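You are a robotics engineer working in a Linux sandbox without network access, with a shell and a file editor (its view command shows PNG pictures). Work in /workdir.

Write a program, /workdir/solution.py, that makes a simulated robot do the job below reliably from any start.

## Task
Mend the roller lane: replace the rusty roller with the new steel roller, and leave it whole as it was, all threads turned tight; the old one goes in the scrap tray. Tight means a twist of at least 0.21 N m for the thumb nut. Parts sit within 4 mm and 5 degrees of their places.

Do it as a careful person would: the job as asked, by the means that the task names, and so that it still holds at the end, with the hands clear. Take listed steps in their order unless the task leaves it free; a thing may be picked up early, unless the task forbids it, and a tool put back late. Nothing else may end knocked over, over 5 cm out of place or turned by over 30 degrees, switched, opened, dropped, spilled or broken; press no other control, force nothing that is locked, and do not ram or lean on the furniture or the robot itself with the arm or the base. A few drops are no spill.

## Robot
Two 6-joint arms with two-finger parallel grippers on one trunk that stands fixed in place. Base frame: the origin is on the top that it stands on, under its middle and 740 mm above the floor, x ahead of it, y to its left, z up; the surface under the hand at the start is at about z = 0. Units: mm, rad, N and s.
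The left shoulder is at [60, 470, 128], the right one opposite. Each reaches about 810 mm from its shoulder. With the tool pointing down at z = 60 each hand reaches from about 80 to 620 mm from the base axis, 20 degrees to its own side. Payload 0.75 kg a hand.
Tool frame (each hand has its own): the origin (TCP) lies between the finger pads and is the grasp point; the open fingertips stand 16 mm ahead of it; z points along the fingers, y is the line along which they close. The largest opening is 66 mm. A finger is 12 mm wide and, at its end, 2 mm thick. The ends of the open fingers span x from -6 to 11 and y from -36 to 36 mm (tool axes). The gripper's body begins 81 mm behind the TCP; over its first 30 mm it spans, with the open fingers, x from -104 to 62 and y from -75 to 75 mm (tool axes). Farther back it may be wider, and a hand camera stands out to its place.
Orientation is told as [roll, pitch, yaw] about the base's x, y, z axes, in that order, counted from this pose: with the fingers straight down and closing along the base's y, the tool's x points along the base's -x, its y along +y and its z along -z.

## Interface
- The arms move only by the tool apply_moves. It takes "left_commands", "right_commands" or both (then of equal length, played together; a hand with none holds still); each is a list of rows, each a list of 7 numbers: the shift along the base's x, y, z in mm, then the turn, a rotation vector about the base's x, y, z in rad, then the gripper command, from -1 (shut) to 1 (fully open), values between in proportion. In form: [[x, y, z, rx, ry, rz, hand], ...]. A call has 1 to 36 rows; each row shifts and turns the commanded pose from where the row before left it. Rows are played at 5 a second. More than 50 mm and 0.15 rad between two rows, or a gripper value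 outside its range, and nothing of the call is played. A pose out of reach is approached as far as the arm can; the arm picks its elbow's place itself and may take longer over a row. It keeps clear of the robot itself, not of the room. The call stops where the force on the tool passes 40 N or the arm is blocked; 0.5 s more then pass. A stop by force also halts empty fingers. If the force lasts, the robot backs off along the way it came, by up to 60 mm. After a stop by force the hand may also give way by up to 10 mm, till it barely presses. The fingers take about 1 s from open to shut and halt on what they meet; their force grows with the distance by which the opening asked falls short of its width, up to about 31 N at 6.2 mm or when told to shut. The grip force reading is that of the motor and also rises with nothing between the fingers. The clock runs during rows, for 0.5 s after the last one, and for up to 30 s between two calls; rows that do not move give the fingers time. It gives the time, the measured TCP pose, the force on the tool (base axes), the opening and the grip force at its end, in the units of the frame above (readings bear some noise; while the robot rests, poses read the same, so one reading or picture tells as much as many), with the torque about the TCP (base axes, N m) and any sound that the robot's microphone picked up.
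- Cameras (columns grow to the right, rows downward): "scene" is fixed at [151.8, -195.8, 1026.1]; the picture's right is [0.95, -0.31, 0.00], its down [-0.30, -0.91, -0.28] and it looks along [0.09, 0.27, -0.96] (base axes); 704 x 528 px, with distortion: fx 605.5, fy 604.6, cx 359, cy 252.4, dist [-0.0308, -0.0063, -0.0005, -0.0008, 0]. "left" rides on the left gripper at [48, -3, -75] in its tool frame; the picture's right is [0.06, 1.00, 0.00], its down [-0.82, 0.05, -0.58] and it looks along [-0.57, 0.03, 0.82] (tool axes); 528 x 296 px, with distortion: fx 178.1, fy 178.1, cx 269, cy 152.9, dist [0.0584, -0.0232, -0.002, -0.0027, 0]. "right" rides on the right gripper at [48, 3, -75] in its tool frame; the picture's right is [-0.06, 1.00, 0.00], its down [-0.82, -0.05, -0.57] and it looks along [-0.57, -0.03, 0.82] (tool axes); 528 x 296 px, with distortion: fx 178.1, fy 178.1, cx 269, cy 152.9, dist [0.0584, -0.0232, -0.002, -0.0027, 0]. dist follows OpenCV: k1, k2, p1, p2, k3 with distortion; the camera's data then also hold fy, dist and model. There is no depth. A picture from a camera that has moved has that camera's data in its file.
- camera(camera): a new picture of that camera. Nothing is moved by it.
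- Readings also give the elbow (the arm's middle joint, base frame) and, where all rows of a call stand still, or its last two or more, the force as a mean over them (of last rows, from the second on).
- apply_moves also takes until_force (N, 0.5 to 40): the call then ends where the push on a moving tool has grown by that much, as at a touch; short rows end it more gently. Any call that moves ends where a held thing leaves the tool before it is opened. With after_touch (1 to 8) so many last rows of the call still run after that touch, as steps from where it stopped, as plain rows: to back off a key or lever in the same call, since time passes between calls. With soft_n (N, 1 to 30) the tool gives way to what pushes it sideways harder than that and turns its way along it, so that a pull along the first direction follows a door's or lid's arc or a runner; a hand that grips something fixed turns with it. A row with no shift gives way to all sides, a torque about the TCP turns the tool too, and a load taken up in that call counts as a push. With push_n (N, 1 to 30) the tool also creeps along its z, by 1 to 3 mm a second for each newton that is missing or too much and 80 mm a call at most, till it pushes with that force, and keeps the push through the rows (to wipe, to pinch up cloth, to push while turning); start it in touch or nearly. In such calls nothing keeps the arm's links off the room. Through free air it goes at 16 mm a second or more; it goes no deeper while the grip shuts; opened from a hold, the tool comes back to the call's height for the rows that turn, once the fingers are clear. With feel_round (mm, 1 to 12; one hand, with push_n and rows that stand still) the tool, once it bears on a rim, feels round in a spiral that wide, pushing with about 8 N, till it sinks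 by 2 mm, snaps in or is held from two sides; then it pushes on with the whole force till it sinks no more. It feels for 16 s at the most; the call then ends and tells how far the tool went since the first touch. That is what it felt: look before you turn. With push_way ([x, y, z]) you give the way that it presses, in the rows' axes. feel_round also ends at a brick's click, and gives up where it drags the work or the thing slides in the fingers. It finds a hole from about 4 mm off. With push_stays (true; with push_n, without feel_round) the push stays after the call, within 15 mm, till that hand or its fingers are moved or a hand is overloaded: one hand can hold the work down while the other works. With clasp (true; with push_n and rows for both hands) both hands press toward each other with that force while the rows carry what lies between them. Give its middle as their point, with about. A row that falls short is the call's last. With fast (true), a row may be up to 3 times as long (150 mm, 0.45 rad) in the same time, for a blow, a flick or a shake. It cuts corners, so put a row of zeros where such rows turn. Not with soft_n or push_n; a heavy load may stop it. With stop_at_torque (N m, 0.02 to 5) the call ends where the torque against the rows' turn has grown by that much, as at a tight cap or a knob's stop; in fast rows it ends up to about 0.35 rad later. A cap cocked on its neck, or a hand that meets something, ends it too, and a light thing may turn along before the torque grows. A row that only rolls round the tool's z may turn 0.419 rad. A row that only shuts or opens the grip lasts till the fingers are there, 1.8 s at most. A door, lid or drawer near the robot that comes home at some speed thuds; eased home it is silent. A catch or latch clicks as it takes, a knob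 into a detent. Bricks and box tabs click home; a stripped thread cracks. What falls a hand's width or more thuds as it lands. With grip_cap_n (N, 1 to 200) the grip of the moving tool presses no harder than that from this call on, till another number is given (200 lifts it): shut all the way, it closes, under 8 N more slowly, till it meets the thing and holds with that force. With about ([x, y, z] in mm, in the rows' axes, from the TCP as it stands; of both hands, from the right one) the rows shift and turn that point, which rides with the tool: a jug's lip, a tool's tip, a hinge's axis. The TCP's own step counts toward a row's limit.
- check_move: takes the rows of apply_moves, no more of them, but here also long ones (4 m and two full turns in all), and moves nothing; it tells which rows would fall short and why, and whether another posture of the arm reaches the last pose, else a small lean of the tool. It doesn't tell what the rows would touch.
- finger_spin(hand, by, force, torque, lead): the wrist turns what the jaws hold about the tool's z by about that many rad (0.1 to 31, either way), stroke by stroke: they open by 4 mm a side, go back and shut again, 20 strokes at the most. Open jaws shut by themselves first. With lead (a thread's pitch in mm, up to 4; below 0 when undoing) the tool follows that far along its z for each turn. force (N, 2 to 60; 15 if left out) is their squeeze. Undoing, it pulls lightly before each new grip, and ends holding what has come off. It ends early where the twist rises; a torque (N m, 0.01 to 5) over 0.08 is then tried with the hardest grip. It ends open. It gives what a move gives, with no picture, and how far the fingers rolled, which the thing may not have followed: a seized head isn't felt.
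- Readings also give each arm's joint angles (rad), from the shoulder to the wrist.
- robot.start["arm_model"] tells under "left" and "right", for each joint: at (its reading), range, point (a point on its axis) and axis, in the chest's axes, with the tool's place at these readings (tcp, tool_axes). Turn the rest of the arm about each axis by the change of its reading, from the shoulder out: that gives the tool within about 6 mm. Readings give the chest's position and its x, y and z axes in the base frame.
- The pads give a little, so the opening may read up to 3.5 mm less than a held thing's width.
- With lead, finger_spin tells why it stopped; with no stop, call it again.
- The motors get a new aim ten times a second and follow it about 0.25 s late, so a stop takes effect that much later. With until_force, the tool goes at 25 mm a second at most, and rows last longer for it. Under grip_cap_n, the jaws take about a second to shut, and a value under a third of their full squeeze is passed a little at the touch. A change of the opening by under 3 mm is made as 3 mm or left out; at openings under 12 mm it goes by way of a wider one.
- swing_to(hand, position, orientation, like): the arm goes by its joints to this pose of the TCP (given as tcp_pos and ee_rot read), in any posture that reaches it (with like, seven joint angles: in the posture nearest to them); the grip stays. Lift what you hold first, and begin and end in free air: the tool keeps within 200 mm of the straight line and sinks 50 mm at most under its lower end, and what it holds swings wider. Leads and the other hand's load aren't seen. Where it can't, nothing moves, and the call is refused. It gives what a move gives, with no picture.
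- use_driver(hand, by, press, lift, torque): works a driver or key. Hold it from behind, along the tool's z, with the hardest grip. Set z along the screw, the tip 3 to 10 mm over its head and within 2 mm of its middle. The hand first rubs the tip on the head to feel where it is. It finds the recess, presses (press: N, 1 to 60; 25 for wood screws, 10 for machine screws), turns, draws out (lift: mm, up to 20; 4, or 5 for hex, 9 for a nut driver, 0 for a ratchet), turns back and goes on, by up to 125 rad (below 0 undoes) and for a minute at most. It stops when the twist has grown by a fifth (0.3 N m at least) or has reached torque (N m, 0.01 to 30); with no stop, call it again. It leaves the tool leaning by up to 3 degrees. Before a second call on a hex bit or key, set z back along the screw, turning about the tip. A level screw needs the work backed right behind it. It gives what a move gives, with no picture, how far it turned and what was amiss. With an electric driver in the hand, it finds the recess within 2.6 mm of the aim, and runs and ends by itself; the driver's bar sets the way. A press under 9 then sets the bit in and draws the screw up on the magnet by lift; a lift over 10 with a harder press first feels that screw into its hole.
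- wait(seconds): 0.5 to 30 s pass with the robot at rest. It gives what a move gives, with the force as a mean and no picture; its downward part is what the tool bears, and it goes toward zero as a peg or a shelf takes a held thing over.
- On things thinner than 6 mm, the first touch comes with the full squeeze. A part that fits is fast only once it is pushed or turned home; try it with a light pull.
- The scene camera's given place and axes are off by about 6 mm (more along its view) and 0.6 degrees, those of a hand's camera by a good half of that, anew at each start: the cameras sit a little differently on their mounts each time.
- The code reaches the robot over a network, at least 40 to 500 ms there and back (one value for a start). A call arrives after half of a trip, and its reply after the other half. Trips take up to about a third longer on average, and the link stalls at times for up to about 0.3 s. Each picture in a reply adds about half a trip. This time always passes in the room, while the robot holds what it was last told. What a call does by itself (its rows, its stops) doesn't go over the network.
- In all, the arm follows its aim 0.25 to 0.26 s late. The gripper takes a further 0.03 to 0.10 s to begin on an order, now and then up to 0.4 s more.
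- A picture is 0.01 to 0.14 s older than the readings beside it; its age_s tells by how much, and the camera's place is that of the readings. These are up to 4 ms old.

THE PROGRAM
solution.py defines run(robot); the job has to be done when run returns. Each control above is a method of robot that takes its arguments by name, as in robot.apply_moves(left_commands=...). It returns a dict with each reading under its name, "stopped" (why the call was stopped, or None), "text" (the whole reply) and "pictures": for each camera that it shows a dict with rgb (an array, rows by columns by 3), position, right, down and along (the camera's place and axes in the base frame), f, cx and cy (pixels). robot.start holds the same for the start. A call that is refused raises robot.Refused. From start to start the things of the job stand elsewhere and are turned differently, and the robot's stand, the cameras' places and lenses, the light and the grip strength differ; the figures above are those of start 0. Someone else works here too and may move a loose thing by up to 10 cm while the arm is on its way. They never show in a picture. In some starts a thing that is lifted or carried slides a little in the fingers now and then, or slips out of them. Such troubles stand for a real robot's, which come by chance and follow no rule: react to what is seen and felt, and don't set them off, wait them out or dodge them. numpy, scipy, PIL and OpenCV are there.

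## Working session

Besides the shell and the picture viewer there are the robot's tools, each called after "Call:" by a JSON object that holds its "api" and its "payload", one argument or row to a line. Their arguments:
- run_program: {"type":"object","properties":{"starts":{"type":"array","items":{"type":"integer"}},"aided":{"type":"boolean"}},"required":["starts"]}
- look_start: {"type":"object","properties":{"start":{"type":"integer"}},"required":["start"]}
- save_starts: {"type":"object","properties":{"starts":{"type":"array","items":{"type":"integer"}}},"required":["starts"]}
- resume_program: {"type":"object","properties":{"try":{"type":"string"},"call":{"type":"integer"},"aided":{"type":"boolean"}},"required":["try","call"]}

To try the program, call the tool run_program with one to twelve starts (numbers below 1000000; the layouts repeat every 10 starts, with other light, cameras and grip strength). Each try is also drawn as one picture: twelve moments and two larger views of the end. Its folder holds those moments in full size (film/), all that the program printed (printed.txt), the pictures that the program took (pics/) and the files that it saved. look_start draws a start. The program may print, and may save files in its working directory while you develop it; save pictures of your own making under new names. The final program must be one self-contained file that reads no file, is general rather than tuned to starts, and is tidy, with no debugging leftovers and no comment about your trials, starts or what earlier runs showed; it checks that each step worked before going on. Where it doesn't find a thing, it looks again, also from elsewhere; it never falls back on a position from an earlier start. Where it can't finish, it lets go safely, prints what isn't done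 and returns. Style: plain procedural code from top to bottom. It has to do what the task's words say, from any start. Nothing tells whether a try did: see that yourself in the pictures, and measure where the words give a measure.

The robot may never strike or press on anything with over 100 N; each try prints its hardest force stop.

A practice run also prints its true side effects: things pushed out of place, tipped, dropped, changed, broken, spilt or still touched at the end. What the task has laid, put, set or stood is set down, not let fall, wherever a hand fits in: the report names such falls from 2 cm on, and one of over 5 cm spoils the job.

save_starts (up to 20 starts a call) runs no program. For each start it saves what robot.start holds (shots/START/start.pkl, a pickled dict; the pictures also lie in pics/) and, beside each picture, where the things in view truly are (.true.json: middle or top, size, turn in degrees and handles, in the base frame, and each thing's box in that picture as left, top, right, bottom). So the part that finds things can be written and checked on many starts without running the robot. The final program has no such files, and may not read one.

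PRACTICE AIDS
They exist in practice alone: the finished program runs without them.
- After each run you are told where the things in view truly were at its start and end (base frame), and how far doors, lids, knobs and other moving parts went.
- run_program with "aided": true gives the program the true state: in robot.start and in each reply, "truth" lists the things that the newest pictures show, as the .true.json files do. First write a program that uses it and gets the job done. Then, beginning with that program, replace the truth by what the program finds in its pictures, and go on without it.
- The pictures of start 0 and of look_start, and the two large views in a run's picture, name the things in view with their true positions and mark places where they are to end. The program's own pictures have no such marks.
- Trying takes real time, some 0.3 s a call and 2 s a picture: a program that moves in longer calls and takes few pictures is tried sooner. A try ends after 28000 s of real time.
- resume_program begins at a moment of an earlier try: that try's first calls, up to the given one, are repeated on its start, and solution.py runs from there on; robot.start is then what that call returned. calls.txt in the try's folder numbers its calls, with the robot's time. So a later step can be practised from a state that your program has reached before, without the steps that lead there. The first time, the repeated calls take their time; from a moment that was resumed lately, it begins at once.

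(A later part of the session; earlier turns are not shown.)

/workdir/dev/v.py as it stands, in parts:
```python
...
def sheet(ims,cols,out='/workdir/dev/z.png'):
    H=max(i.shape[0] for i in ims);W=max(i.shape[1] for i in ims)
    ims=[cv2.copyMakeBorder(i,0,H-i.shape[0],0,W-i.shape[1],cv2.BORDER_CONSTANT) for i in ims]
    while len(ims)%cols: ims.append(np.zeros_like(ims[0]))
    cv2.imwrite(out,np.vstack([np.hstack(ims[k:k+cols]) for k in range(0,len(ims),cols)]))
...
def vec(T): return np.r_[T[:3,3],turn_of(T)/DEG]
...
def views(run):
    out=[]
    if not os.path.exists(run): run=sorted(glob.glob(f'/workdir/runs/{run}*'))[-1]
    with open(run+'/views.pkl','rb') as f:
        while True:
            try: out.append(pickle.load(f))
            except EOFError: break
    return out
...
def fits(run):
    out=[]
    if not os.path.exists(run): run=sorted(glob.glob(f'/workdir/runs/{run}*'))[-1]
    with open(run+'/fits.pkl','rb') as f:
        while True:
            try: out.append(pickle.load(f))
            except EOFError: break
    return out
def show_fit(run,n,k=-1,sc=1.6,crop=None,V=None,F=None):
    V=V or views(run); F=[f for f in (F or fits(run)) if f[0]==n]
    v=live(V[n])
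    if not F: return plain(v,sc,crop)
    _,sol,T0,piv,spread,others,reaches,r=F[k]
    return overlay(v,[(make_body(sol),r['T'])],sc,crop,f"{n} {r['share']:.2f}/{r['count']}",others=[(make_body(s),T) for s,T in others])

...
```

Call:
{"api": "run_program", "payload": {
  "starts": [150,154,170,171,172,173,174,175,176,177,178,179]
}}

```text
start 150: the program ran to its end; ended at 1404 s after 1006 calls; force stops 0; side effects: none; picture: runs/045_start150/film.png
truly, at the start (base frame, mm): roller lane frame middle [199.0, 149.0, 51.0], turned -91.0 degrees; steel roller middle [203.0, 286.0, 45.0], turned -91.0 degrees; steel roller middle [201.0, 231.0, 45.0], turned -91.0 degrees; steel roller middle [200.0, 176.0, 45.0], turned -91.0 degrees; steel roller middle [355.0, -76.0, 30.0], turned -90.0 degrees; steel roller middle [197.0, 66.0, 45.0], turned -91.0 degrees; steel roller middle [196.0, 11.0, 45.0], turned -91.0 degrees; keeper bar middle [114.0, 151.0, 56.0], turned -91.0 degrees; guide rail middle [114.0, 151.0, 75.0], turned -91.0 degrees; keeper bar middle [285.0, 146.0, 56.0], turned -91.0 degrees; guide rail middle [285.0, 146.0, 75.0], turned -91.0 degrees; thumb nut middle [114.0, 151.0, 96.0], turned -91.0 degrees; thumb nut middle [285.0, 146.0, 96.0], turned -91.0 degrees; rusty roller middle [198.0, 121.0, 45.0], turned -91.0 degrees; scrap tray top [351.0, -203.0, 4.0], turned -105.0 degrees; roller lane leaflet middle [650.0, 113.0, 133.0], turned -87.0 degrees
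truly, at the end (base frame, mm): roller lane frame middle [199.0, 149.0, 51.0], turned -91.0 degrees; steel roller middle [203.0, 287.0, 45.0], turned -91.0 degrees; steel roller middle [201.0, 232.0, 45.0], turned -91.0 degrees; steel roller middle [200.0, 177.0, 45.0], turned -91.0 degrees; steel roller middle [199.0, 122.0, 45.0], turned -91.0 degrees; steel roller middle [197.0, 67.0, 45.0], turned -91.0 degrees; steel roller middle [196.0, 12.0, 45.0], turned -91.0 degrees; keeper bar middle [113.0, 152.0, 56.0], turned -91.0 degrees; guide rail middle [114.0, 151.0, 75.0], turned -91.0 degrees; keeper bar middle [285.0, 146.0, 56.0], turned -92.0 degrees; guide rail middle [284.0, 147.0, 75.0], turned -91.0 degrees; thumb nut middle [114.0, 151.0, 96.0], turned -18.0 degrees; thumb nut middle [285.0, 146.0, 96.0], turned 43.0 degrees; rusty roller middle [349.0, -202.0, 20.0], turned -105.0 degrees; scrap tray top [351.0, -203.0, 4.0], turned -105.0 degrees
The lane is mended, and the rusty roller is in the scrap tray.

start 154: the program ran to its end; ended at 1365 s after 1024 calls; force stops 0; side effects: none; picture: runs/045_start154/film.png
truly, at the start (base frame, mm): roller lane frame middle [232.0, 165.0, 51.0], turned -66.0 degrees; steel roller middle [176.0, 290.0, 45.0], turned -66.0 degrees; steel roller middle [198.0, 240.0, 45.0], turned -66.0 degrees; steel roller middle [220.0, 190.0, 45.0], turned -66.0 degrees; steel roller middle [255.0, -76.0, 30.0], turned -90.0 degrees; steel roller middle [265.0, 89.0, 45.0], turned -66.0 degrees; steel roller middle [287.0, 39.0, 45.0], turned -66.0 degrees; keeper bar middle [153.0, 130.0, 56.0], turned -66.0 degrees; guide rail middle [153.0, 130.0, 75.0], turned -66.0 degrees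; keeper bar middle [310.0, 199.0, 56.0], turned -66.0 degrees; guide rail middle [310.0, 199.0, 75.0], turned -66.0 degrees; thumb nut middle [153.0, 130.0, 96.0], turned -66.0 degrees; thumb nut middle [310.0, 199.0, 96.0], turned -66.0 degrees; rusty roller middle [243.0, 139.0, 45.0], turned -66.0 degrees; scrap tray top [389.0, -192.0, 4.0], turned -86.0 degrees; roller lane leaflet middle [541.0, 102.0, 133.0], turned -90.0 degrees
truly, at the end (base frame, mm): roller lane frame middle [231.0, 165.0, 51.0], turned -66.0 degrees; steel roller middle [176.0, 291.0, 45.0], turned -66.0 degrees; steel roller middle [198.0, 241.0, 45.0], turned -66.0 degrees; steel roller middle [220.0, 190.0, 45.0], turned -66.0 degrees; steel roller middle [241.0, 139.0, 45.0], turned -66.0 degrees; steel roller middle [265.0, 90.0, 45.0], turned -66.0 degrees; steel roller middle [287.0, 39.0, 45.0], turned -66.0 degrees; keeper bar middle [153.0, 129.0, 56.0], turned -66.0 degrees; guide rail middle [154.0, 129.0, 75.0], turned -66.0 degrees; keeper bar middle [310.0, 199.0, 56.0], turned -66.0 degrees; guide rail middle [310.0, 199.0, 75.0], turned -66.0 degrees; thumb nut middle [153.0, 130.0, 96.0], turned 8.0 degrees; thumb nut middle [310.0, 199.0, 96.0], turned 6.0 degrees; rusty roller middle [392.0, -195.0, 20.0], turned -87.0 degrees; scrap tray top [389.0, -192.0, 4.0], turned -86.0 degrees
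The lane is mended, and the rusty roller is in the scrap tray.

start 170: the program ran to its end; ended at 1698 s after 1145 calls; force stops 0; side effects: none; picture: runs/045_start170/film.png
truly, at the start (base frame, mm): roller lane frame middle [199.0, 149.0, 51.0], turned -91.0 degrees; steel roller middle [203.0, 286.0, 45.0], turned -91.0 degrees; steel roller middle [201.0, 231.0, 45.0], turned -91.0 degrees; steel roller middle [200.0, 176.0, 45.0], turned -91.0 degrees; steel roller middle [355.0, -76.0, 30.0], turned -90.0 degrees; steel roller middle [197.0, 66.0, 45.0], turned -91.0 degrees; steel roller middle [196.0, 11.0, 45.0], turned -91.0 degrees; keeper bar middle [114.0, 151.0, 56.0], turned -91.0 degrees; guide rail middle [114.0, 151.0, 75.0], turned -91.0 degrees; keeper bar middle [285.0, 146.0, 56.0], turned -91.0 degrees; guide rail middle [285.0, 146.0, 75.0], turned -91.0 degrees; thumb nut middle [114.0, 151.0, 96.0], turned -91.0 degrees; thumb nut middle [285.0, 146.0, 96.0], turned -91.0 degrees; rusty roller middle [198.0, 121.0, 45.0], turned -91.0 degrees; scrap tray top [351.0, -203.0, 4.0], turned -105.0 degrees; scrap tray middle [351.0, -203.0, 18.0], turned -105.0 degrees
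truly, at the end (base frame, mm): roller lane frame middle [199.0, 149.0, 51.0], turned -91.0 degrees; steel roller middle [203.0, 287.0, 45.0], turned -91.0 degrees; steel roller middle [201.0, 232.0, 45.0], turned -91.0 degrees; steel roller middle [200.0, 177.0, 45.0], turned -91.0 degrees; steel roller middle [198.0, 121.0, 45.0], turned -91.0 degrees; steel roller middle [197.0, 67.0, 45.0], turned -91.0 degrees; steel roller middle [196.0, 12.0, 45.0], turned -91.0 degrees; keeper bar middle [114.0, 151.0, 56.0], turned -91.0 degrees; guide rail middle [114.0, 151.0, 75.0], turned -92.0 degrees; keeper bar middle [285.0, 147.0, 56.0], turned -92.0 degrees; guide rail middle [285.0, 147.0, 75.0], turned -92.0 degrees; thumb nut middle [114.0, 151.0, 96.0], turned 93.0 degrees; thumb nut middle [285.0, 146.0, 96.0], turned -15.0 degrees; rusty roller middle [350.0, -199.0, 20.0], turned -105.0 degrees; scrap tray top [351.0, -203.0, 4.0], turned -105.0 degrees
The lane is mended, and the rusty roller is in the scrap tray.

start 171: the program ran to its end; ended at 1372 s after 978 calls; force stops 0; side effects: none; picture: runs/045_start171/film.png
truly, at the start (base frame, mm): roller lane frame middle [297.0, 263.0, 51.0], turned -111.0 degrees; steel roller middle [346.0, 392.0, 45.0], turned -111.0 degrees; steel roller middle [327.0, 340.0, 45.0], turned -111.0 degrees; steel roller middle [307.0, 289.0, 45.0], turned -111.0 degrees; steel roller middle [355.0, -76.0, 30.0], turned -90.0 degrees; steel roller middle [268.0, 186.0, 45.0], turned -111.0 degrees; steel roller middle [248.0, 135.0, 45.0], turned -111.0 degrees; keeper bar middle [217.0, 294.0, 56.0], turned -111.0 degrees; guide rail middle [217.0, 294.0, 75.0], turned -111.0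 degrees; keeper bar middle [377.0, 233.0, 56.0], turned -111.0 degrees; guide rail middle [377.0, 233.0, 75.0], turned -111.0 degrees; thumb nut middle [217.0, 294.0, 96.0], turned -111.0 degrees; thumb nut middle [377.0, 233.0, 96.0], turned -111.0 degrees; rusty roller middle [287.0, 238.0, 45.0], turned -111.0 degrees; scrap tray top [412.0, -179.0, 4.0], turned -83.0 degrees; scrap tray middle [412.0, -179.0, 18.0], turned -83.0 degrees
truly, at the end (base frame, mm): roller lane frame middle [297.0, 263.0, 51.0], turned -111.0 degrees; steel roller middle [347.0, 392.0, 45.0], turned -111.0 degrees; steel roller middle [327.0, 341.0, 45.0], turned -111.0 degrees; steel roller middle [307.0, 289.0, 45.0], turned -111.0 degrees; steel roller middle [288.0, 237.0, 45.0], turned -111.0 degrees; steel roller middle [268.0, 187.0, 45.0], turned -111.0 degrees; steel roller middle [248.0, 135.0, 45.0], turned -111.0 degrees; keeper bar middle [217.0, 295.0, 56.0], turned -111.0 degrees; guide rail middle [218.0, 294.0, 75.0], turned -111.0 degrees; keeper bar middle [378.0, 233.0, 56.0], turned -111.0 degrees; guide rail middle [378.0, 233.0, 75.0], turned -111.0 degrees; thumb nut middle [217.0, 294.0, 96.0], turned 22.0 degrees; thumb nut middle [377.0, 233.0, 96.0], turned 25.0 degrees; rusty roller middle [409.0, -181.0, 20.0], turned -83.0 degrees; scrap tray top [412.0, -179.0, 4.0], turned -83.0 degrees
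The lane is mended, and the rusty roller is in the scrap tray.

start 172: the program ran to its end; ended at 1673 s after 1037 calls; force stops 0; side effects: none; picture: runs/045_start172/film.png
truly, at the start (base frame, mm): roller lane frame middle [335.0, 227.0, 51.0], turned -95.0 degrees; steel roller middle [347.0, 364.0, 45.0], turned -95.0 degrees; steel roller middle [342.0, 309.0, 45.0], turned -95.0 degrees; steel roller middle [338.0, 254.0, 45.0], turned -95.0 degrees; steel roller middle [355.0, -76.0, 30.0], turned -90.0 degrees; steel roller middle [328.0, 145.0, 45.0], turned -95.0 degrees; steel roller middle [323.0, 90.0, 45.0], turned -95.0 degrees; keeper bar middle [250.0, 234.0, 56.0], turned -95.0 degrees; guide rail middle [250.0, 234.0, 75.0], turned -95.0 degrees; keeper bar middle [420.0, 220.0, 56.0], turned -95.0 degrees; guide rail middle [420.0, 220.0, 75.0], turned -95.0 degrees; thumb nut middle [250.0, 234.0, 96.0], turned -95.0 degrees; thumb nut middle [420.0, 220.0, 96.0], turned -95.0 degrees; rusty roller middle [333.0, 200.0, 45.0], turned -95.0 degrees; scrap tray top [467.0, -214.0, 4.0], turned -96.0 degrees; roller lane leaflet middle [608.0, 169.0, 133.0], turned -87.0 degrees
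truly, at the end (base frame, mm): roller lane frame middle [335.0, 227.0, 51.0], turned -95.0 degrees; steel roller middle [347.0, 363.0, 45.0], turned -95.0 degrees; steel roller middle [342.0, 309.0, 45.0], turned -95.0 degrees; steel roller middle [338.0, 254.0, 45.0], turned -95.0 degrees; steel roller middle [334.0, 199.0, 45.0], turned -95.0 degrees; steel roller middle [328.0, 144.0, 45.0], turned -95.0 degrees; steel roller middle [323.0, 89.0, 45.0], turned -95.0 degrees; keeper bar middle [250.0, 234.0, 56.0], turned -95.0 degrees; guide rail middle [250.0, 234.0, 75.0], turned -95.0 degrees; keeper bar middle [420.0, 220.0, 56.0], turned -95.0 degrees; guide rail middle [420.0, 220.0, 75.0], turned -95.0 degrees; thumb nut middle [250.0, 234.0, 96.0], turned 46.0 degrees; thumb nut middle [420.0, 220.0, 96.0], turned 35.0 degrees; rusty roller middle [470.0, -216.0, 20.0], turned -97.0 degrees; scrap tray top [467.0, -214.0, 4.0], turned -96.0 degrees
The lane is mended, and the rusty roller is in the scrap tray.

start 173: the program ran to its end; ended at 1825 s after 995 calls; force stops 0; side effects: none; picture: runs/045_start173/film.png
truly, at the start (base frame, mm): roller lane frame middle [275.0, 218.0, 51.0], turned -77.0 degrees; steel roller middle [245.0, 352.0, 45.0], turned -77.0 degrees; steel roller middle [257.0, 298.0, 45.0], turned -77.0 degrees; steel roller middle [269.0, 245.0, 45.0], turned -77.0 degrees; steel roller middle [255.0, -76.0, 30.0], turned -90.0 degrees; steel roller middle [294.0, 138.0, 45.0], turned -77.0 degrees; steel roller middle [306.0, 84.0, 45.0], turned -77.0 degrees; keeper bar middle [192.0, 199.0, 56.0], turned -77.0 degrees; guide rail middle [192.0, 199.0, 75.0], turned -77.0 degrees; keeper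 bar middle [359.0, 237.0, 56.0], turned -77.0 degrees; guide rail middle [359.0, 237.0, 75.0], turned -77.0 degrees; thumb nut middle [192.0, 199.0, 96.0], turned -77.0 degrees; thumb nut middle [359.0, 237.0, 96.0], turned -77.0 degrees; rusty roller middle [281.0, 191.0, 45.0], turned -77.0 degrees; scrap tray top [223.0, -178.0, 4.0], turned -95.0 degrees; scrap tray middle [223.0, -178.0, 18.0], turned -95.0 degrees
truly, at the end (base frame, mm): roller lane frame middle [275.0, 218.0, 51.0], turned -77.0 degrees; steel roller middle [245.0, 351.0, 45.0], turned -77.0 degrees; steel roller middle [257.0, 298.0, 45.0], turned -77.0 degrees; steel roller middle [269.0, 244.0, 45.0], turned -77.0 degrees; steel roller middle [280.0, 190.0, 45.0], turned -77.0 degrees; steel roller middle [294.0, 137.0, 45.0], turned -77.0 degrees; steel roller middle [306.0, 83.0, 45.0], turned -77.0 degrees; keeper bar middle [191.0, 198.0, 56.0], turned -77.0 degrees; guide rail middle [192.0, 198.0, 75.0], turned -77.0 degrees; keeper bar middle [359.0, 237.0, 56.0], turned -77.0 degrees; guide rail middle [359.0, 237.0, 75.0], turned -77.0 degrees; thumb nut middle [192.0, 199.0, 96.0], turned 45.0 degrees; thumb nut middle [359.0, 237.0, 96.0], turned -2.0 degrees; rusty roller middle [224.0, -180.0, 20.0], turned -96.0 degrees; scrap tray top [223.0, -177.0, 4.0], turned -95.0 degrees
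The lane is mended, and the rusty roller is in the scrap tray.

start 174: the program ran to its end; ended at 1676 s after 1083 calls; force stops 0; side effects: none; picture: runs/045_start174/film.png
truly, at the start (base frame, mm): roller lane frame middle [232.0, 165.0, 51.0], turned -66.0 degrees; steel roller middle [176.0, 290.0, 45.0], turned -66.0 degrees; steel roller middle [198.0, 240.0, 45.0], turned -66.0 degrees; steel roller middle [220.0, 190.0, 45.0], turned -66.0 degrees; steel roller middle [255.0, -76.0, 30.0], turned -90.0 degrees; steel roller middle [265.0, 89.0, 45.0], turned -66.0 degrees; steel roller middle [287.0, 39.0, 45.0], turned -66.0 degrees; keeper bar middle [153.0, 130.0, 56.0], turned -66.0 degrees; guide rail middle [153.0, 130.0, 75.0], turned -66.0 degrees; keeper bar middle [310.0, 199.0, 56.0], turned -66.0 degrees; guide rail middle [310.0, 199.0, 75.0], turned -66.0 degrees; thumb nut middle [153.0, 130.0, 96.0], turned -66.0 degrees; thumb nut middle [310.0, 199.0, 96.0], turned -66.0 degrees; rusty roller middle [243.0, 139.0, 45.0], turned -66.0 degrees; scrap tray top [389.0, -192.0, 4.0], turned -86.0 degrees; roller lane leaflet middle [541.0, 102.0, 133.0], turned -90.0 degrees
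truly, at the end (base frame, mm): roller lane frame middle [232.0, 164.0, 51.0], turned -66.0 degrees; steel roller middle [176.0, 290.0, 45.0], turned -66.0 degrees; steel roller middle [198.0, 239.0, 45.0], turned -66.0 degrees; steel roller middle [221.0, 189.0, 45.0], turned -66.0 degrees; steel roller middle [242.0, 138.0, 45.0], turned -66.0 degrees; steel roller middle [265.0, 88.0, 45.0], turned -66.0 degrees; steel roller middle [288.0, 38.0, 45.0], turned -66.0 degrees; keeper bar middle [153.0, 129.0, 56.0], turned -66.0 degrees; guide rail middle [153.0, 129.0, 75.0], turned -66.0 degrees; keeper bar middle [309.0, 199.0, 56.0], turned -66.0 degrees; guide rail middle [309.0, 200.0, 75.0], turned -66.0 degrees; thumb nut middle [153.0, 130.0, 96.0], turned 68.0 degrees; thumb nut middle [310.0, 199.0, 96.0], turned 73.0 degrees; rusty roller middle [390.0, -193.0, 20.0], turned -87.0 degrees; scrap tray top [389.0, -192.0, 4.0], turned -86.0 degrees
Trouble: the near guide rail is not where it was.
Trouble: the near guide rail is not between the fingers.
The lane is mended, and the rusty roller is in the scrap tray.

start 175: the program ran to its end; ended at 1456 s after 1007 calls; force stops 0; side effects: none; picture: runs/045_start175/film.png
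truly, at the start (base frame, mm): roller lane frame middle [295.0, 213.0, 51.0], turned -74.0 degrees; steel roller middle [257.0, 345.0, 45.0], turned -74.0 degrees; steel roller middle [272.0, 292.0, 45.0], turned -74.0 degrees; steel roller middle [288.0, 240.0, 45.0], turned -74.0 degrees; steel roller middle [255.0, -76.0, 30.0], turned -90.0 degrees; steel roller middle [318.0, 134.0, 45.0], turned -74.0 degrees; steel roller middle [333.0, 81.0, 45.0], turned -74.0 degrees; keeper bar middle [213.0, 190.0, 56.0], turned -74.0 degrees; guide rail middle [213.0, 190.0, 75.0], turned -74.0 degrees; keeper bar middle [377.0, 237.0, 56.0], turned -74.0 degrees; guide rail middle [377.0, 237.0, 75.0], turned -74.0 degrees; thumb nut middle [213.0, 190.0, 96.0], turned -74.0 degrees; thumb nut middle [377.0, 237.0, 96.0], turned -74.0 degrees; rusty roller middle [303.0, 187.0, 45.0], turned -74.0 degrees; scrap tray top [146.0, -214.0, 4.0], turned -73.0 degrees; roller lane leaflet middle [576.0, 112.0, 133.0], turned -87.0 degrees
truly, at the end (base frame, mm): roller lane frame middle [295.0, 213.0, 51.0], turned -74.0 degrees; steel roller middle [257.0, 346.0, 45.0], turned -74.0 degrees; steel roller middle [272.0, 293.0, 45.0], turned -74.0 degrees; steel roller middle [287.0, 240.0, 45.0], turned -74.0 degrees; steel roller middle [303.0, 186.0, 45.0], turned -74.0 degrees; steel roller middle [318.0, 134.0, 45.0], turned -74.0 degrees; steel roller middle [333.0, 82.0, 45.0], turned -74.0 degrees; keeper bar middle [212.0, 190.0, 56.0], turned -74.0 degrees; guide rail middle [212.0, 190.0, 75.0], turned -74.0 degrees; keeper bar middle [378.0, 237.0, 56.0], turned -74.0 degrees; guide rail middle [378.0, 236.0, 75.0], turned -74.0 degrees; thumb nut middle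 [213.0, 190.0, 96.0], turned -54.0 degrees; thumb nut middle [377.0, 237.0, 96.0], turned 54.0 degrees; rusty roller middle [145.0, -219.0, 20.0], turned -72.0 degrees; scrap tray top [146.0, -214.0, 4.0], turned -73.0 degrees
The lane is mended, and the rusty roller is in the scrap tray.

start 176: the program ran to its end; ended at 1758 s after 1076 calls; force stops 0; side effects: none; picture: runs/045_start176/film.png
truly, at the start (base frame, mm): roller lane frame middle [280.0, 237.0, 51.0], turned -100.0 degrees; steel roller middle [303.0, 373.0, 45.0], turned -100.0 degrees; steel roller middle [294.0, 319.0, 45.0], turned -100.0 degrees; steel roller middle [284.0, 264.0, 45.0], turned -100.0 degrees; steel roller middle [355.0, -76.0, 30.0], turned -90.0 degrees; steel roller middle [265.0, 156.0, 45.0], turned -100.0 degrees; steel roller middle [256.0, 102.0, 45.0], turned -100.0 degrees; keeper bar middle [195.0, 252.0, 56.0], turned -100.0 degrees; guide rail middle [195.0, 252.0, 75.0], turned -100.0 degrees; keeper bar middle [364.0, 222.0, 56.0], turned -100.0 degrees; guide rail middle [364.0, 222.0, 75.0], turned -100.0 degrees; thumb nut middle [195.0, 252.0, 96.0], turned -100.0 degrees; thumb nut middle [364.0, 222.0, 96.0], turned -100.0 degrees; rusty roller middle [275.0, 210.0, 45.0], turned -100.0 degrees; scrap tray top [423.0, -192.0, 4.0], turned -94.0 degrees; scrap tray middle [423.0, -192.0, 18.0], turned -94.0 degrees
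truly, at the end (base frame, mm): roller lane frame middle [280.0, 237.0, 51.0], turned -100.0 degrees; steel roller middle [303.0, 372.0, 45.0], turned -100.0 degrees; steel roller middle [294.0, 318.0, 45.0], turned -100.0 degrees; steel roller middle [284.0, 264.0, 45.0], turned -100.0 degrees; steel roller middle [276.0, 210.0, 45.0], turned -100.0 degrees; steel roller middle [265.0, 155.0, 45.0], turned -100.0 degrees; steel roller middle [256.0, 101.0, 45.0], turned -100.0 degrees; keeper bar middle [195.0, 251.0, 56.0], turned -100.0 degrees; guide rail middle [196.0, 252.0, 75.0], turned -100.0 degrees; keeper bar middle [363.0, 222.0, 56.0], turned -100.0 degrees; guide rail middle [364.0, 222.0, 75.0], turned -100.0 degrees; thumb nut middle [195.0, 252.0, 96.0], turned 32.0 degrees; thumb nut middle [364.0, 222.0, 96.0], turned 33.0 degrees; rusty roller middle [422.0, -194.0, 20.0], turned -95.0 degrees; scrap tray top [423.0, -192.0, 4.0], turned -94.0 degrees
Trouble: the far keeper bar slipped out of the fingers.
The lane is mended, and the rusty roller is in the scrap tray.

start 177: the program ran to its end; ended at 1628 s after 1149 calls; force stops 0; side effects: none; picture: runs/045_start177/film.png
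truly, at the start (base frame, mm): roller lane frame middle [234.0, 192.0, 51.0], turned -89.0 degrees; steel roller middle [232.0, 330.0, 45.0], turned -89.0 degrees; steel roller middle [233.0, 275.0, 45.0], turned -89.0 degrees; steel roller middle [234.0, 220.0, 45.0], turned -89.0 degrees; steel roller middle [355.0, -76.0, 30.0], turned -90.0 degrees; steel roller middle [236.0, 110.0, 45.0], turned -89.0 degrees; steel roller middle [237.0, 55.0, 45.0], turned -89.0 degrees; keeper bar middle [149.0, 191.0, 56.0], turned -89.0 degrees; guide rail middle [149.0, 191.0, 75.0], turned -89.0 degrees; keeper bar middle [320.0, 194.0, 56.0], turned -89.0 degrees; guide rail middle [320.0, 194.0, 75.0], turned -89.0 degrees; thumb nut middle [149.0, 191.0, 96.0], turned -89.0 degrees; thumb nut middle [320.0, 194.0, 96.0], turned -89.0 degrees; rusty roller middle [235.0, 165.0, 45.0], turned -89.0 degrees; scrap tray top [342.0, -186.0, 4.0], turned -85.0 degrees; scrap tray middle [342.0, -186.0, 18.0], turned -85.0 degrees
truly, at the end (base frame, mm): roller lane frame middle [234.0, 192.0, 51.0], turned -89.0 degrees; steel roller middle [232.0, 329.0, 45.0], turned -89.0 degrees; steel roller middle [233.0, 274.0, 45.0], turned -89.0 degrees; steel roller middle [234.0, 219.0, 45.0], turned -89.0 degrees; steel roller middle [234.0, 164.0, 45.0], turned -89.0 degrees; steel roller middle [236.0, 109.0, 45.0], turned -89.0 degrees; steel roller middle [237.0, 54.0, 45.0], turned -89.0 degrees; keeper bar middle [149.0, 191.0, 56.0], turned -89.0 degrees; guide rail middle [149.0, 191.0, 75.0], turned -89.0 degrees; keeper bar middle [319.0, 193.0, 56.0], turned -89.0 degrees; guide rail middle [320.0, 193.0, 75.0], turned -89.0 degrees; thumb nut middle [149.0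, 191.0, 96.0], turned 41.0 degrees; thumb nut middle [320.0, 193.0, 96.0], turned 36.0 degrees; rusty roller middle [341.0, -185.0, 20.0], turned -85.0 degrees; scrap tray top [342.0, -186.0, 4.0], turned -85.0 degrees
Trouble: the near keeper bar is not where it was.
Trouble: the near guide rail slipped out of the fingers.
The lane is mended, and the rusty roller is in the scrap tray.

start 178: the program ran to its end; ended at 1535 s after 957 calls; force stops 0; side effects: none; picture: runs/045_start178/film.png
truly, at the start (base frame, mm): roller lane frame middle [287.0, 287.0, 51.0], turned -94.0 degrees; steel roller middle [296.0, 424.0, 45.0], turned -94.0 degrees; steel roller middle [292.0, 369.0, 45.0], turned -94.0 degrees; steel roller middle [289.0, 314.0, 45.0], turned -94.0 degrees; steel roller middle [255.0, -76.0, 30.0], turned -90.0 degrees; steel roller middle [281.0, 204.0, 45.0], turned -94.0 degrees; steel roller middle [278.0, 149.0, 45.0], turned -94.0 degrees; keeper bar middle [201.0, 292.0, 56.0], turned -94.0 degrees; guide rail middle [201.0, 292.0, 75.0], turned -94.0 degrees; keeper bar middle [372.0, 281.0, 56.0], turned -94.0 degrees; guide rail middle [372.0, 281.0, 75.0], turned -94.0 degrees; thumb nut middle [201.0, 292.0, 96.0], turned -94.0 degrees; thumb nut middle [372.0, 281.0, 96.0], turned -94.0 degrees; rusty roller middle [285.0, 259.0, 45.0], turned -94.0 degrees; scrap tray top [277.0, -169.0, 4.0], turned -86.0 degrees; roller lane leaflet middle [567.0, 85.0, 133.0], turned -85.0 degrees
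truly, at the end (base frame, mm): roller lane frame middle [287.0, 287.0, 51.0], turned -94.0 degrees; steel roller middle [296.0, 423.0, 45.0], turned -94.0 degrees; steel roller middle [292.0, 368.0, 45.0], turned -94.0 degrees; steel roller middle [289.0, 314.0, 45.0], turned -94.0 degrees; steel roller middle [285.0, 259.0, 45.0], turned -94.0 degrees; steel roller middle [281.0, 204.0, 45.0], turned -94.0 degrees; steel roller middle [278.0, 149.0, 45.0], turned -94.0 degrees; keeper bar middle [202.0, 293.0, 56.0], turned -94.0 degrees; guide rail middle [202.0, 293.0, 75.0], turned -94.0 degrees; keeper bar middle [373.0, 282.0, 56.0], turned -94.0 degrees; guide rail middle [373.0, 282.0, 75.0], turned -94.0 degrees; thumb nut middle [202.0, 292.0, 96.0], turned 38.0 degrees; thumb nut middle [372.0, 281.0, 96.0], turned 33.0 degrees; rusty roller middle [280.0, -177.0, 20.0], turned -89.0 degrees; scrap tray top [277.0, -169.0, 4.0], turned -86.0 degrees
The lane is mended, and the rusty roller is in the scrap tray.

start 179: the program ran to its end; ended at 1375 s after 1000 calls; force stops 0; side effects: none; picture: runs/045_start179/film.png
truly, at the start (base frame, mm): roller lane frame middle [397.0, 387.0, 51.0], turned -121.0 degrees; steel roller middle [468.0, 506.0, 45.0], turned -121.0 degrees; steel roller middle [440.0, 458.0, 45.0], turned -121.0 degrees; steel roller middle [412.0, 411.0, 45.0], turned -121.0 degrees; steel roller middle [355.0, -76.0, 30.0], turned -90.0 degrees; steel roller middle [355.0, 316.0, 45.0], turned -121.0 degrees; steel roller middle [327.0, 269.0, 45.0], turned -121.0 degrees; keeper bar middle [324.0, 431.0, 56.0], turned -121.0 degrees; guide rail middle [324.0, 431.0, 75.0], turned -121.0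 degrees; keeper bar middle [471.0, 344.0, 56.0], turned -121.0 degrees; guide rail middle [471.0, 344.0, 75.0], turned -121.0 degrees; thumb nut middle [324.0, 431.0, 96.0], turned -121.0 degrees; thumb nut middle [471.0, 344.0, 96.0], turned -121.0 degrees; rusty roller middle [383.0, 364.0, 45.0], turned -121.0 degrees; scrap tray top [277.0, -182.0, 4.0], turned 103.0 degrees; scrap tray middle [277.0, -182.0, 18.0], turned 103.0 degrees
truly, at the end (base frame, mm): roller lane frame middle [397.0, 387.0, 51.0], turned -121.0 degrees; steel roller middle [467.0, 505.0, 45.0], turned -121.0 degrees; steel roller middle [439.0, 458.0, 45.0], turned -121.0 degrees; steel roller middle [411.0, 410.0, 45.0], turned -121.0 degrees; steel roller middle [384.0, 364.0, 45.0], turned 59.0 degrees; steel roller middle [355.0, 316.0, 45.0], turned -121.0 degrees; steel roller middle [327.0, 269.0, 45.0], turned -121.0 degrees; keeper bar middle [324.0, 430.0, 56.0], turned -121.0 degrees; guide rail middle [324.0, 432.0, 75.0], turned -120.0 degrees; keeper bar middle [470.0, 344.0, 56.0], turned -121.0 degrees; guide rail middle [470.0, 343.0, 75.0], turned -121.0 degrees; thumb nut middle [324.0, 431.0, 96.0], turned -33.0 degrees; thumb nut middle [471.0, 344.0, 96.0], turned 18.0 degrees; rusty roller middle [269.0, -185.0, 20.0], turned -76.0 degrees; scrap tray top [277.0, -182.0, 4.0], turned 103.0 degrees
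Trouble: the new roller's place is out of the left arm's reach.
The lane is mended, and the rusty roller is in the scrap tray.
```

```bash
cd /workdir; cp -r src src_045; grep -n "" runs/045_start174/log.txt | grep -B14 -A45 "TROUBLE find_again" | grep -v "locate lane" | cut -c1-220 | head -70; grep -h "SHORT\|SOUND" runs/045*/log.txt | cut -c1-150 | sort | uniq -c
```

```text
418:     -> [ 0.15  0.   -0.01]
419:CHECKPOINT 660 before 11 near guide rail t 992.9 cpu 29
420:refit near guide rail [c660]
421:  take left near guide rail [c660]
422:    pick_up left near guide rail [c660]
423:      approach left near guide rail [c660]
424:        v109 locate near guide rail FAILED 0.00/0 at [ 508.3  510.   150.2 -100.8] corr [ 0.  0.  0. -0.  0.  0.] thing [0. 0. 0. 0.]
425:        find_again left near guide rail [c663]
426:          inspect left near guide rail [c663]
427:            v110 search near guide rail [591.9 502.9  13.  -98.8] 0.56 was [ 511.9  518.9   13.  -100.8] 0.3s
428:            v110 locate near guide rail FAILED 0.85/62 at [487.6 524.8 193.9 -11.1] corr [0. 0. 0. 0. 0. 0.] thing [ 0.  0.  0. -0.]
429:            v111 search near guide rail [ 599.9  548.9   13.  -102.8] 0.88 was [ 511.9  518.9   13.  -100.8] 0.3s
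430:            v111 locate near guide rail ok 0.97/140 at [474.9 439.3 206.   63.5] corr [-0.4 -0.2 -0.4  0.3 -0.1  0. ] thing [-4.2 -6.5  0.   2. ]
431:           -> True
432:        TROUBLE find_again the near guide rail is not where it was
433:      TROUBLE approach the near guide rail is not where it was
434:    TROUBLE pick_up the near guide rail is not where it was
435:  TROUBLE take the near guide rail is not where it was
436:TROUBLE refit the near guide rail is not where it was
437:CHECKPOINT 668 put_right near guide rail t 1012.9 cpu 30
438:put_right near guide rail [c668]
439:  find_fallen near guide rail [c668]
440:    find_again left lane [c668]
441:      inspect left lane [c668]
442:        v112 search lane [246.6 170.9   0.  -63.4] 0.44 was [243.6 167.9   0.  -65.4] 0.6s
444:       -> True
445:    views_round [ 595.7  542.4   13.  -100.8] [c670]
450:    match 5 [ 598.  538.   20.    0.   -0. -102.] 0.81
451:    views_round [ 598.2  537.6   19.6 -101.6] [c681]
456:    match 9 [ 597.  537.   20.    0.    0. -102.] 0.88
457:    v121 recognise True lie 0 [ 595.  543.   13.   -1.   -0. -101.] TRUE None
458:      shares {0: 0.96, 1: 0.54}
459:  pick_up_fallen left near guide rail [0. 0. 0. 0.] [c689]
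460:    v122 recognise True lie 0 [ 595.  545.   14.   -0.    0. -101.] TRUE None
461:      shares {0: 0.87, 1: 0.44}
462:    v123 recognise True lie 1 [ 598.  544.    7.   -0.   -0. -101.] TRUE None
463:      shares {0: 0.0, 1: 0.45}
464:    settle 3 [-0.1  0.3  0.5  0.1  0.1 -0.1]
465:    lower 28.3(1.3,0.5):3 25.9(1.3,0.6):4 23.4(0.9,0.7):4 20.1(1.4,0.8):4 18.0(1.4,0.9):4 15.4(1.8,1.2):4 13.3(1.3,1.1):4 10.2(1.5,1.1):3 8.2(1.5,1.0):4 6.3(1.3,1.3):4 3.7(1.3,1.2):3 0.4(1.0,1.1):3
466:    grip 0 F=[-1.8, -1.1, 4.0] T=[0.14, 0.02, -0.12] o=17.5 g=32.7
467:  TROUBLE pick_up_fallen the near guide rail is not between the fingers
468:TROUBLE put_right the near guide rail is not between the fingers
469:CHECKPOINT 714 put_right near guide rail t 1101.2 cpu 36
470:put_right near guide rail [c714]
471:  find_fallen near guide rail [c714]
472:    find_again left lane [c715]
473:      inspect left lane [c715]
474:        v124 search lane [247.  170.9   0.  -63.4] 0.47 was [244.  167.9   0.  -65.4] 0.7s
476:       -> True
477:    views_round [ 597.8  543.9    7.4 -100.8] [c719]
```

```bash
cd /workdir; cat src/h_nut.py; for d in runs/045*; do echo $d $(grep "stop_at_torque" $d/log.txt | grep -o "T=\[[^]]*\]" | awk -F, '{gsub(/[] ]/,"",$3); printf "%s ",$3}' | tr ' ' '\n' | awk '{v=$1<0?-$1:$1; if(v>0.4) printf "%s ",v}'); done
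```

```text
# ---------------------------------------------------------------- the thumb nuts

STROKE = 2.7
THREAD = 8.0
TIGHT = 0.21


def set_nut_height(room, nut, height):
    nut["place"] = raised(nut["home"], np.clip(height, 0, THREAD))
    rebuild(room)


def nut_height(nut):
    """How far a nut on its stud is above its seat."""
    return nut["place"][2, 3] - nut["home"][2, 3]


def regrip(room, arm, nut, angle):
    """Opens the fingers, turns the wrist to an angle clear of the rail, looks at the nut and grips it anew."""
    ease(arm)
    set_grip(arm, nut["width"] + nut["gap"])
    line(arm, raised(where(arm), 7 if arm["command"] is not None else 25))
    learn_command(arm)
    roll(arm, angle - wrist(arm))
    set_nut_height(room, nut, nut_height(nut) + offset_seen(room, arm, nut, 0.3)[2])
    at = position(room, nut)
    goal = tool_pose(arm, nut, at, flat(0, 0, 0, yaw_of(where(arm) @ POINT_DOWN) - yaw_of(at)))
    settle(arm, goal)
    trim(arm, goal, 0.8)
    grip(room, arm, nut)


def turn_nut(room, arm, nut, angle, step, **options):
    """Turns the gripped nut till the wrist is at an angle. Returns why it stopped short, or None."""
    before = wrist(arm)
    stopped = roll(arm, angle - before, step, **options)
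    set_nut_height(room, nut, nut_height(nut) + PITCH * (wrist(arm) - before) / (2 * np.pi))
    if not stopped:
        arm["friction"].append(abs(reading(arm, "ft_torque")[2]))
    return stopped


def comes_off(arm):
    """Pulls lightly. A free nut rises with the hand."""
    start = where(arm)
    for asked in np.arange(2.5, 13, 2.5):
        line(arm, raised(start, asked), free=False)
        risen = where(arm)[2, 3] - start[2, 3]
        if risen > 4.5:
            return True
        if asked - risen > 5.5 or reading(arm, "force")[2] < -13:
            break
    ease(arm)
    return False


def unscrew(room, arm, nut):
    approach(room, arm, nut)
    for _ in range(14):
        regrip(room, arm, nut, -STROKE)
        if turn_nut(room, arm, nut, STROKE, 0.4):
            raise Trouble(f"the {nut['name']} does not turn")
        if nut_height(nut) > THREAD - 0.1 and comes_off(arm):
            return lift(room, arm, nut)
    raise Trouble(f"the {nut['name']} does not come off")


def start_nut(room, arm, nut):
    """Sets the held nut on its stud and gives it the first turn under a light push."""
    seat(room, arm, THREAD)
    arm["held"] = None
    set_nut_height(room, nut, THREAD)
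    turn_nut(room, arm, nut, -STROKE, 0.2)


def tighten(arm):
    """Turns on in small steps. Returns whether the twist, less the wrist's own friction, came to be well over tight."""
    friction = np.percentile(arm["friction"], 70)
    twists = []
    while wrist(arm) > -STROKE and (len(twists) < 8 or max(twists) > 0.08):
        roll(arm, -0.05)
        twists.append(reading(arm, "ft_torque")[2] - friction)
        if len(twists) > 2 and min(twists[-2:]) > (1.7 if len(twists) < 30 else 1.35) * TIGHT:
            return True
    return False


def screw_down(room, arm, nut):
    """Runs a nut on its stud down to its seat and tightens it."""
    resisted = False
    for _ in range(20):
        regrip(room, arm, nut, STROKE)
        if resisted and nut_height(nut) < THREAD / 2:
            if tighten(arm):
                return
            resisted = False
            continue
        if nut_height(nut) > THREAD - 1.0:
            lower(arm, raised(where(arm), -3), 1.5)
        resisted = turn_nut(room, arm, nut, -STROKE, 0.3 if nut_height(nut) > 2.2 else 0.12, stop_at_torque=0.12)
    raise Trouble(f"the {nut['name']} does not come tight")
runs/045_start150
runs/045_start154
runs/045_start170 0.42
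runs/045_start171
runs/045_start172
runs/045_start173
runs/045_start174
runs/045_start175 0.42
runs/045_start176
runs/045_start177
runs/045_start178
runs/045_start179
```

```bash
cd /workdir; sed -n '/^def fit(/,/^def /p' src/c_vision.py; cat > dev/t7.py <<'E'
exec(open('/workdir/dev/v.py').read())
V=views('045_start174'); F=fits('045_start174')
for f in F:
    if f[0] in (122,123): print(f[0],f[1][0][2],np.round(vec(V[f[0]]['T']@f[2])),'->',np.round(vec(V[f[0]]['T']@f[7]['T']),1),round(f[7]['share'],2),f[7]['count'],f[7]['expected'])
sheet([show_fit('045_start174',122,0,1.3,V=V,F=F),show_fit('045_start174',122,2,1.3,V=V,F=F),show_fit('045_start174',123,0,1.3,V=V,F=F),show_fit('045_start174',123,1,1.3,V=V,F=F)],2)
E
python3 dev/t7.py; for d in runs/045*; do echo $d $(grep -B1 -A1 -- "-> True" $d/log.txt | grep "roll -0.05" | grep -o "T=\[[^]]*\]" | awk -F, '{gsub(/[] ]/,"",$3); printf "%s ",$3}'); done
```

```text
def fit(view, body, T0, pivot, spread, others=(), reaches=(10, 6, 4, 3)):
    """Refines a body's pose in the camera's frame on the picture's edges.

    T0 is the pose expected; spread is how far it may be off (or the covariance), along and about the axes of pivot.
    others are bodies with their poses, which hide it or show behind it. Besides the share of all edges that are met,
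    the result tells that of the edges which fix the body's place along its length.
    """
    spread = np.asarray(spread, float)
    prior = inv(spread if spread.ndim == 2 else np.diag(spread ** 2))
    back = inv(pivot)
    x = np.zeros(6)

    def moved(values):
        return pivot @ pose(values[:3], values[3:]) @ back @ T0

    result = {"T": T0, "share": 0.0, "lengthwise": 0.0, "count": 0, "expected": 0, "x": x, "cov": inv(prior)}
    for reach in reaches:
        points, pixels, normals, before, behind = expected_edges(view, body, moved(x), others)
        result["expected"] = max(len(points), result["count"])
        if len(points) < 8:
            return result
        offset, found = find_edges(view, pixels, normals, before, behind, reach)
        if found.sum() < 8:
            return result
        crosswise = np.abs(((project(view, apply(moved(x), points + [5, 0, 0])) - pixels) * normals).sum(1)) > 1
        points, normals = points[found], normals[found]
        goal = (pixels[found] * normals).sum(1) + offset[found]

        def misses(values):
            return (project(view, apply(moved(values), points)) * normals).sum(1) - goal

        x, cov = refine(misses, x, 0.4, prior, reach)
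        good = np.abs(misses(x)) < 1.2
        result.update(T=moved(x), share=good.sum() / len(found), count=int(good.sum()), x=x, cov=cov,
                      lengthwise=(good[crosswise[found]].sum() + 3) / (crosswise.sum() + 6))
    return result


def from_above(view, image, grid, height):
122 [165.   9.  13.] [ 595.  543.   13.   -0.    0. -101.] -> [ 594.8  544.6   14.     0.1    0.1 -100.8] 0.99 144 145
122 [165.  13.   9.] [ 595.  543.    9.   -0.    0. -101.] -> [ 591.4  544.     8.9    0.    -0.  -100.7] 0.51 59 115
122 [165.   9.  13.] [ 595.  545.   13.   -0.    0. -101.] -> [ 594.8  544.6   13.1   -0.     0.  -100.8] 0.0 0 0
123 [165.   9.  13.] [ 595.  545.   13.   -0.    0. -101.] -> [ 594.8  544.6   13.    -0.     0.  -100.8] 0.0 0 0
122 [165.  13.   9.] [ 595.  545.    9.   -0.    0. -101.] -> [ 591.6  545.2    8.9    0.    -0.  -100.7] 0.51 58 114
123 [165.  13.   9.] [ 592.  545.    9.    0.   -0. -101.] -> [ 597.8  543.9    7.4   -0.1    0.1 -100.8] 0.47 60 127
runs/045_start150 0.56 0.56
runs/045_start154 0.64 0.56
runs/045_start170 0.52 0.62
runs/045_start171 0.54 0.57
runs/045_start172 0.52 0.51
runs/045_start173 0.62 0.51
runs/045_start174 0.52 0.57
runs/045_start175 0.68 0.52
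runs/045_start176 0.55 0.49
runs/045_start177 0.64 0.55
runs/045_start178 0.57 0.53
runs/045_start179 0.53 0.5
```

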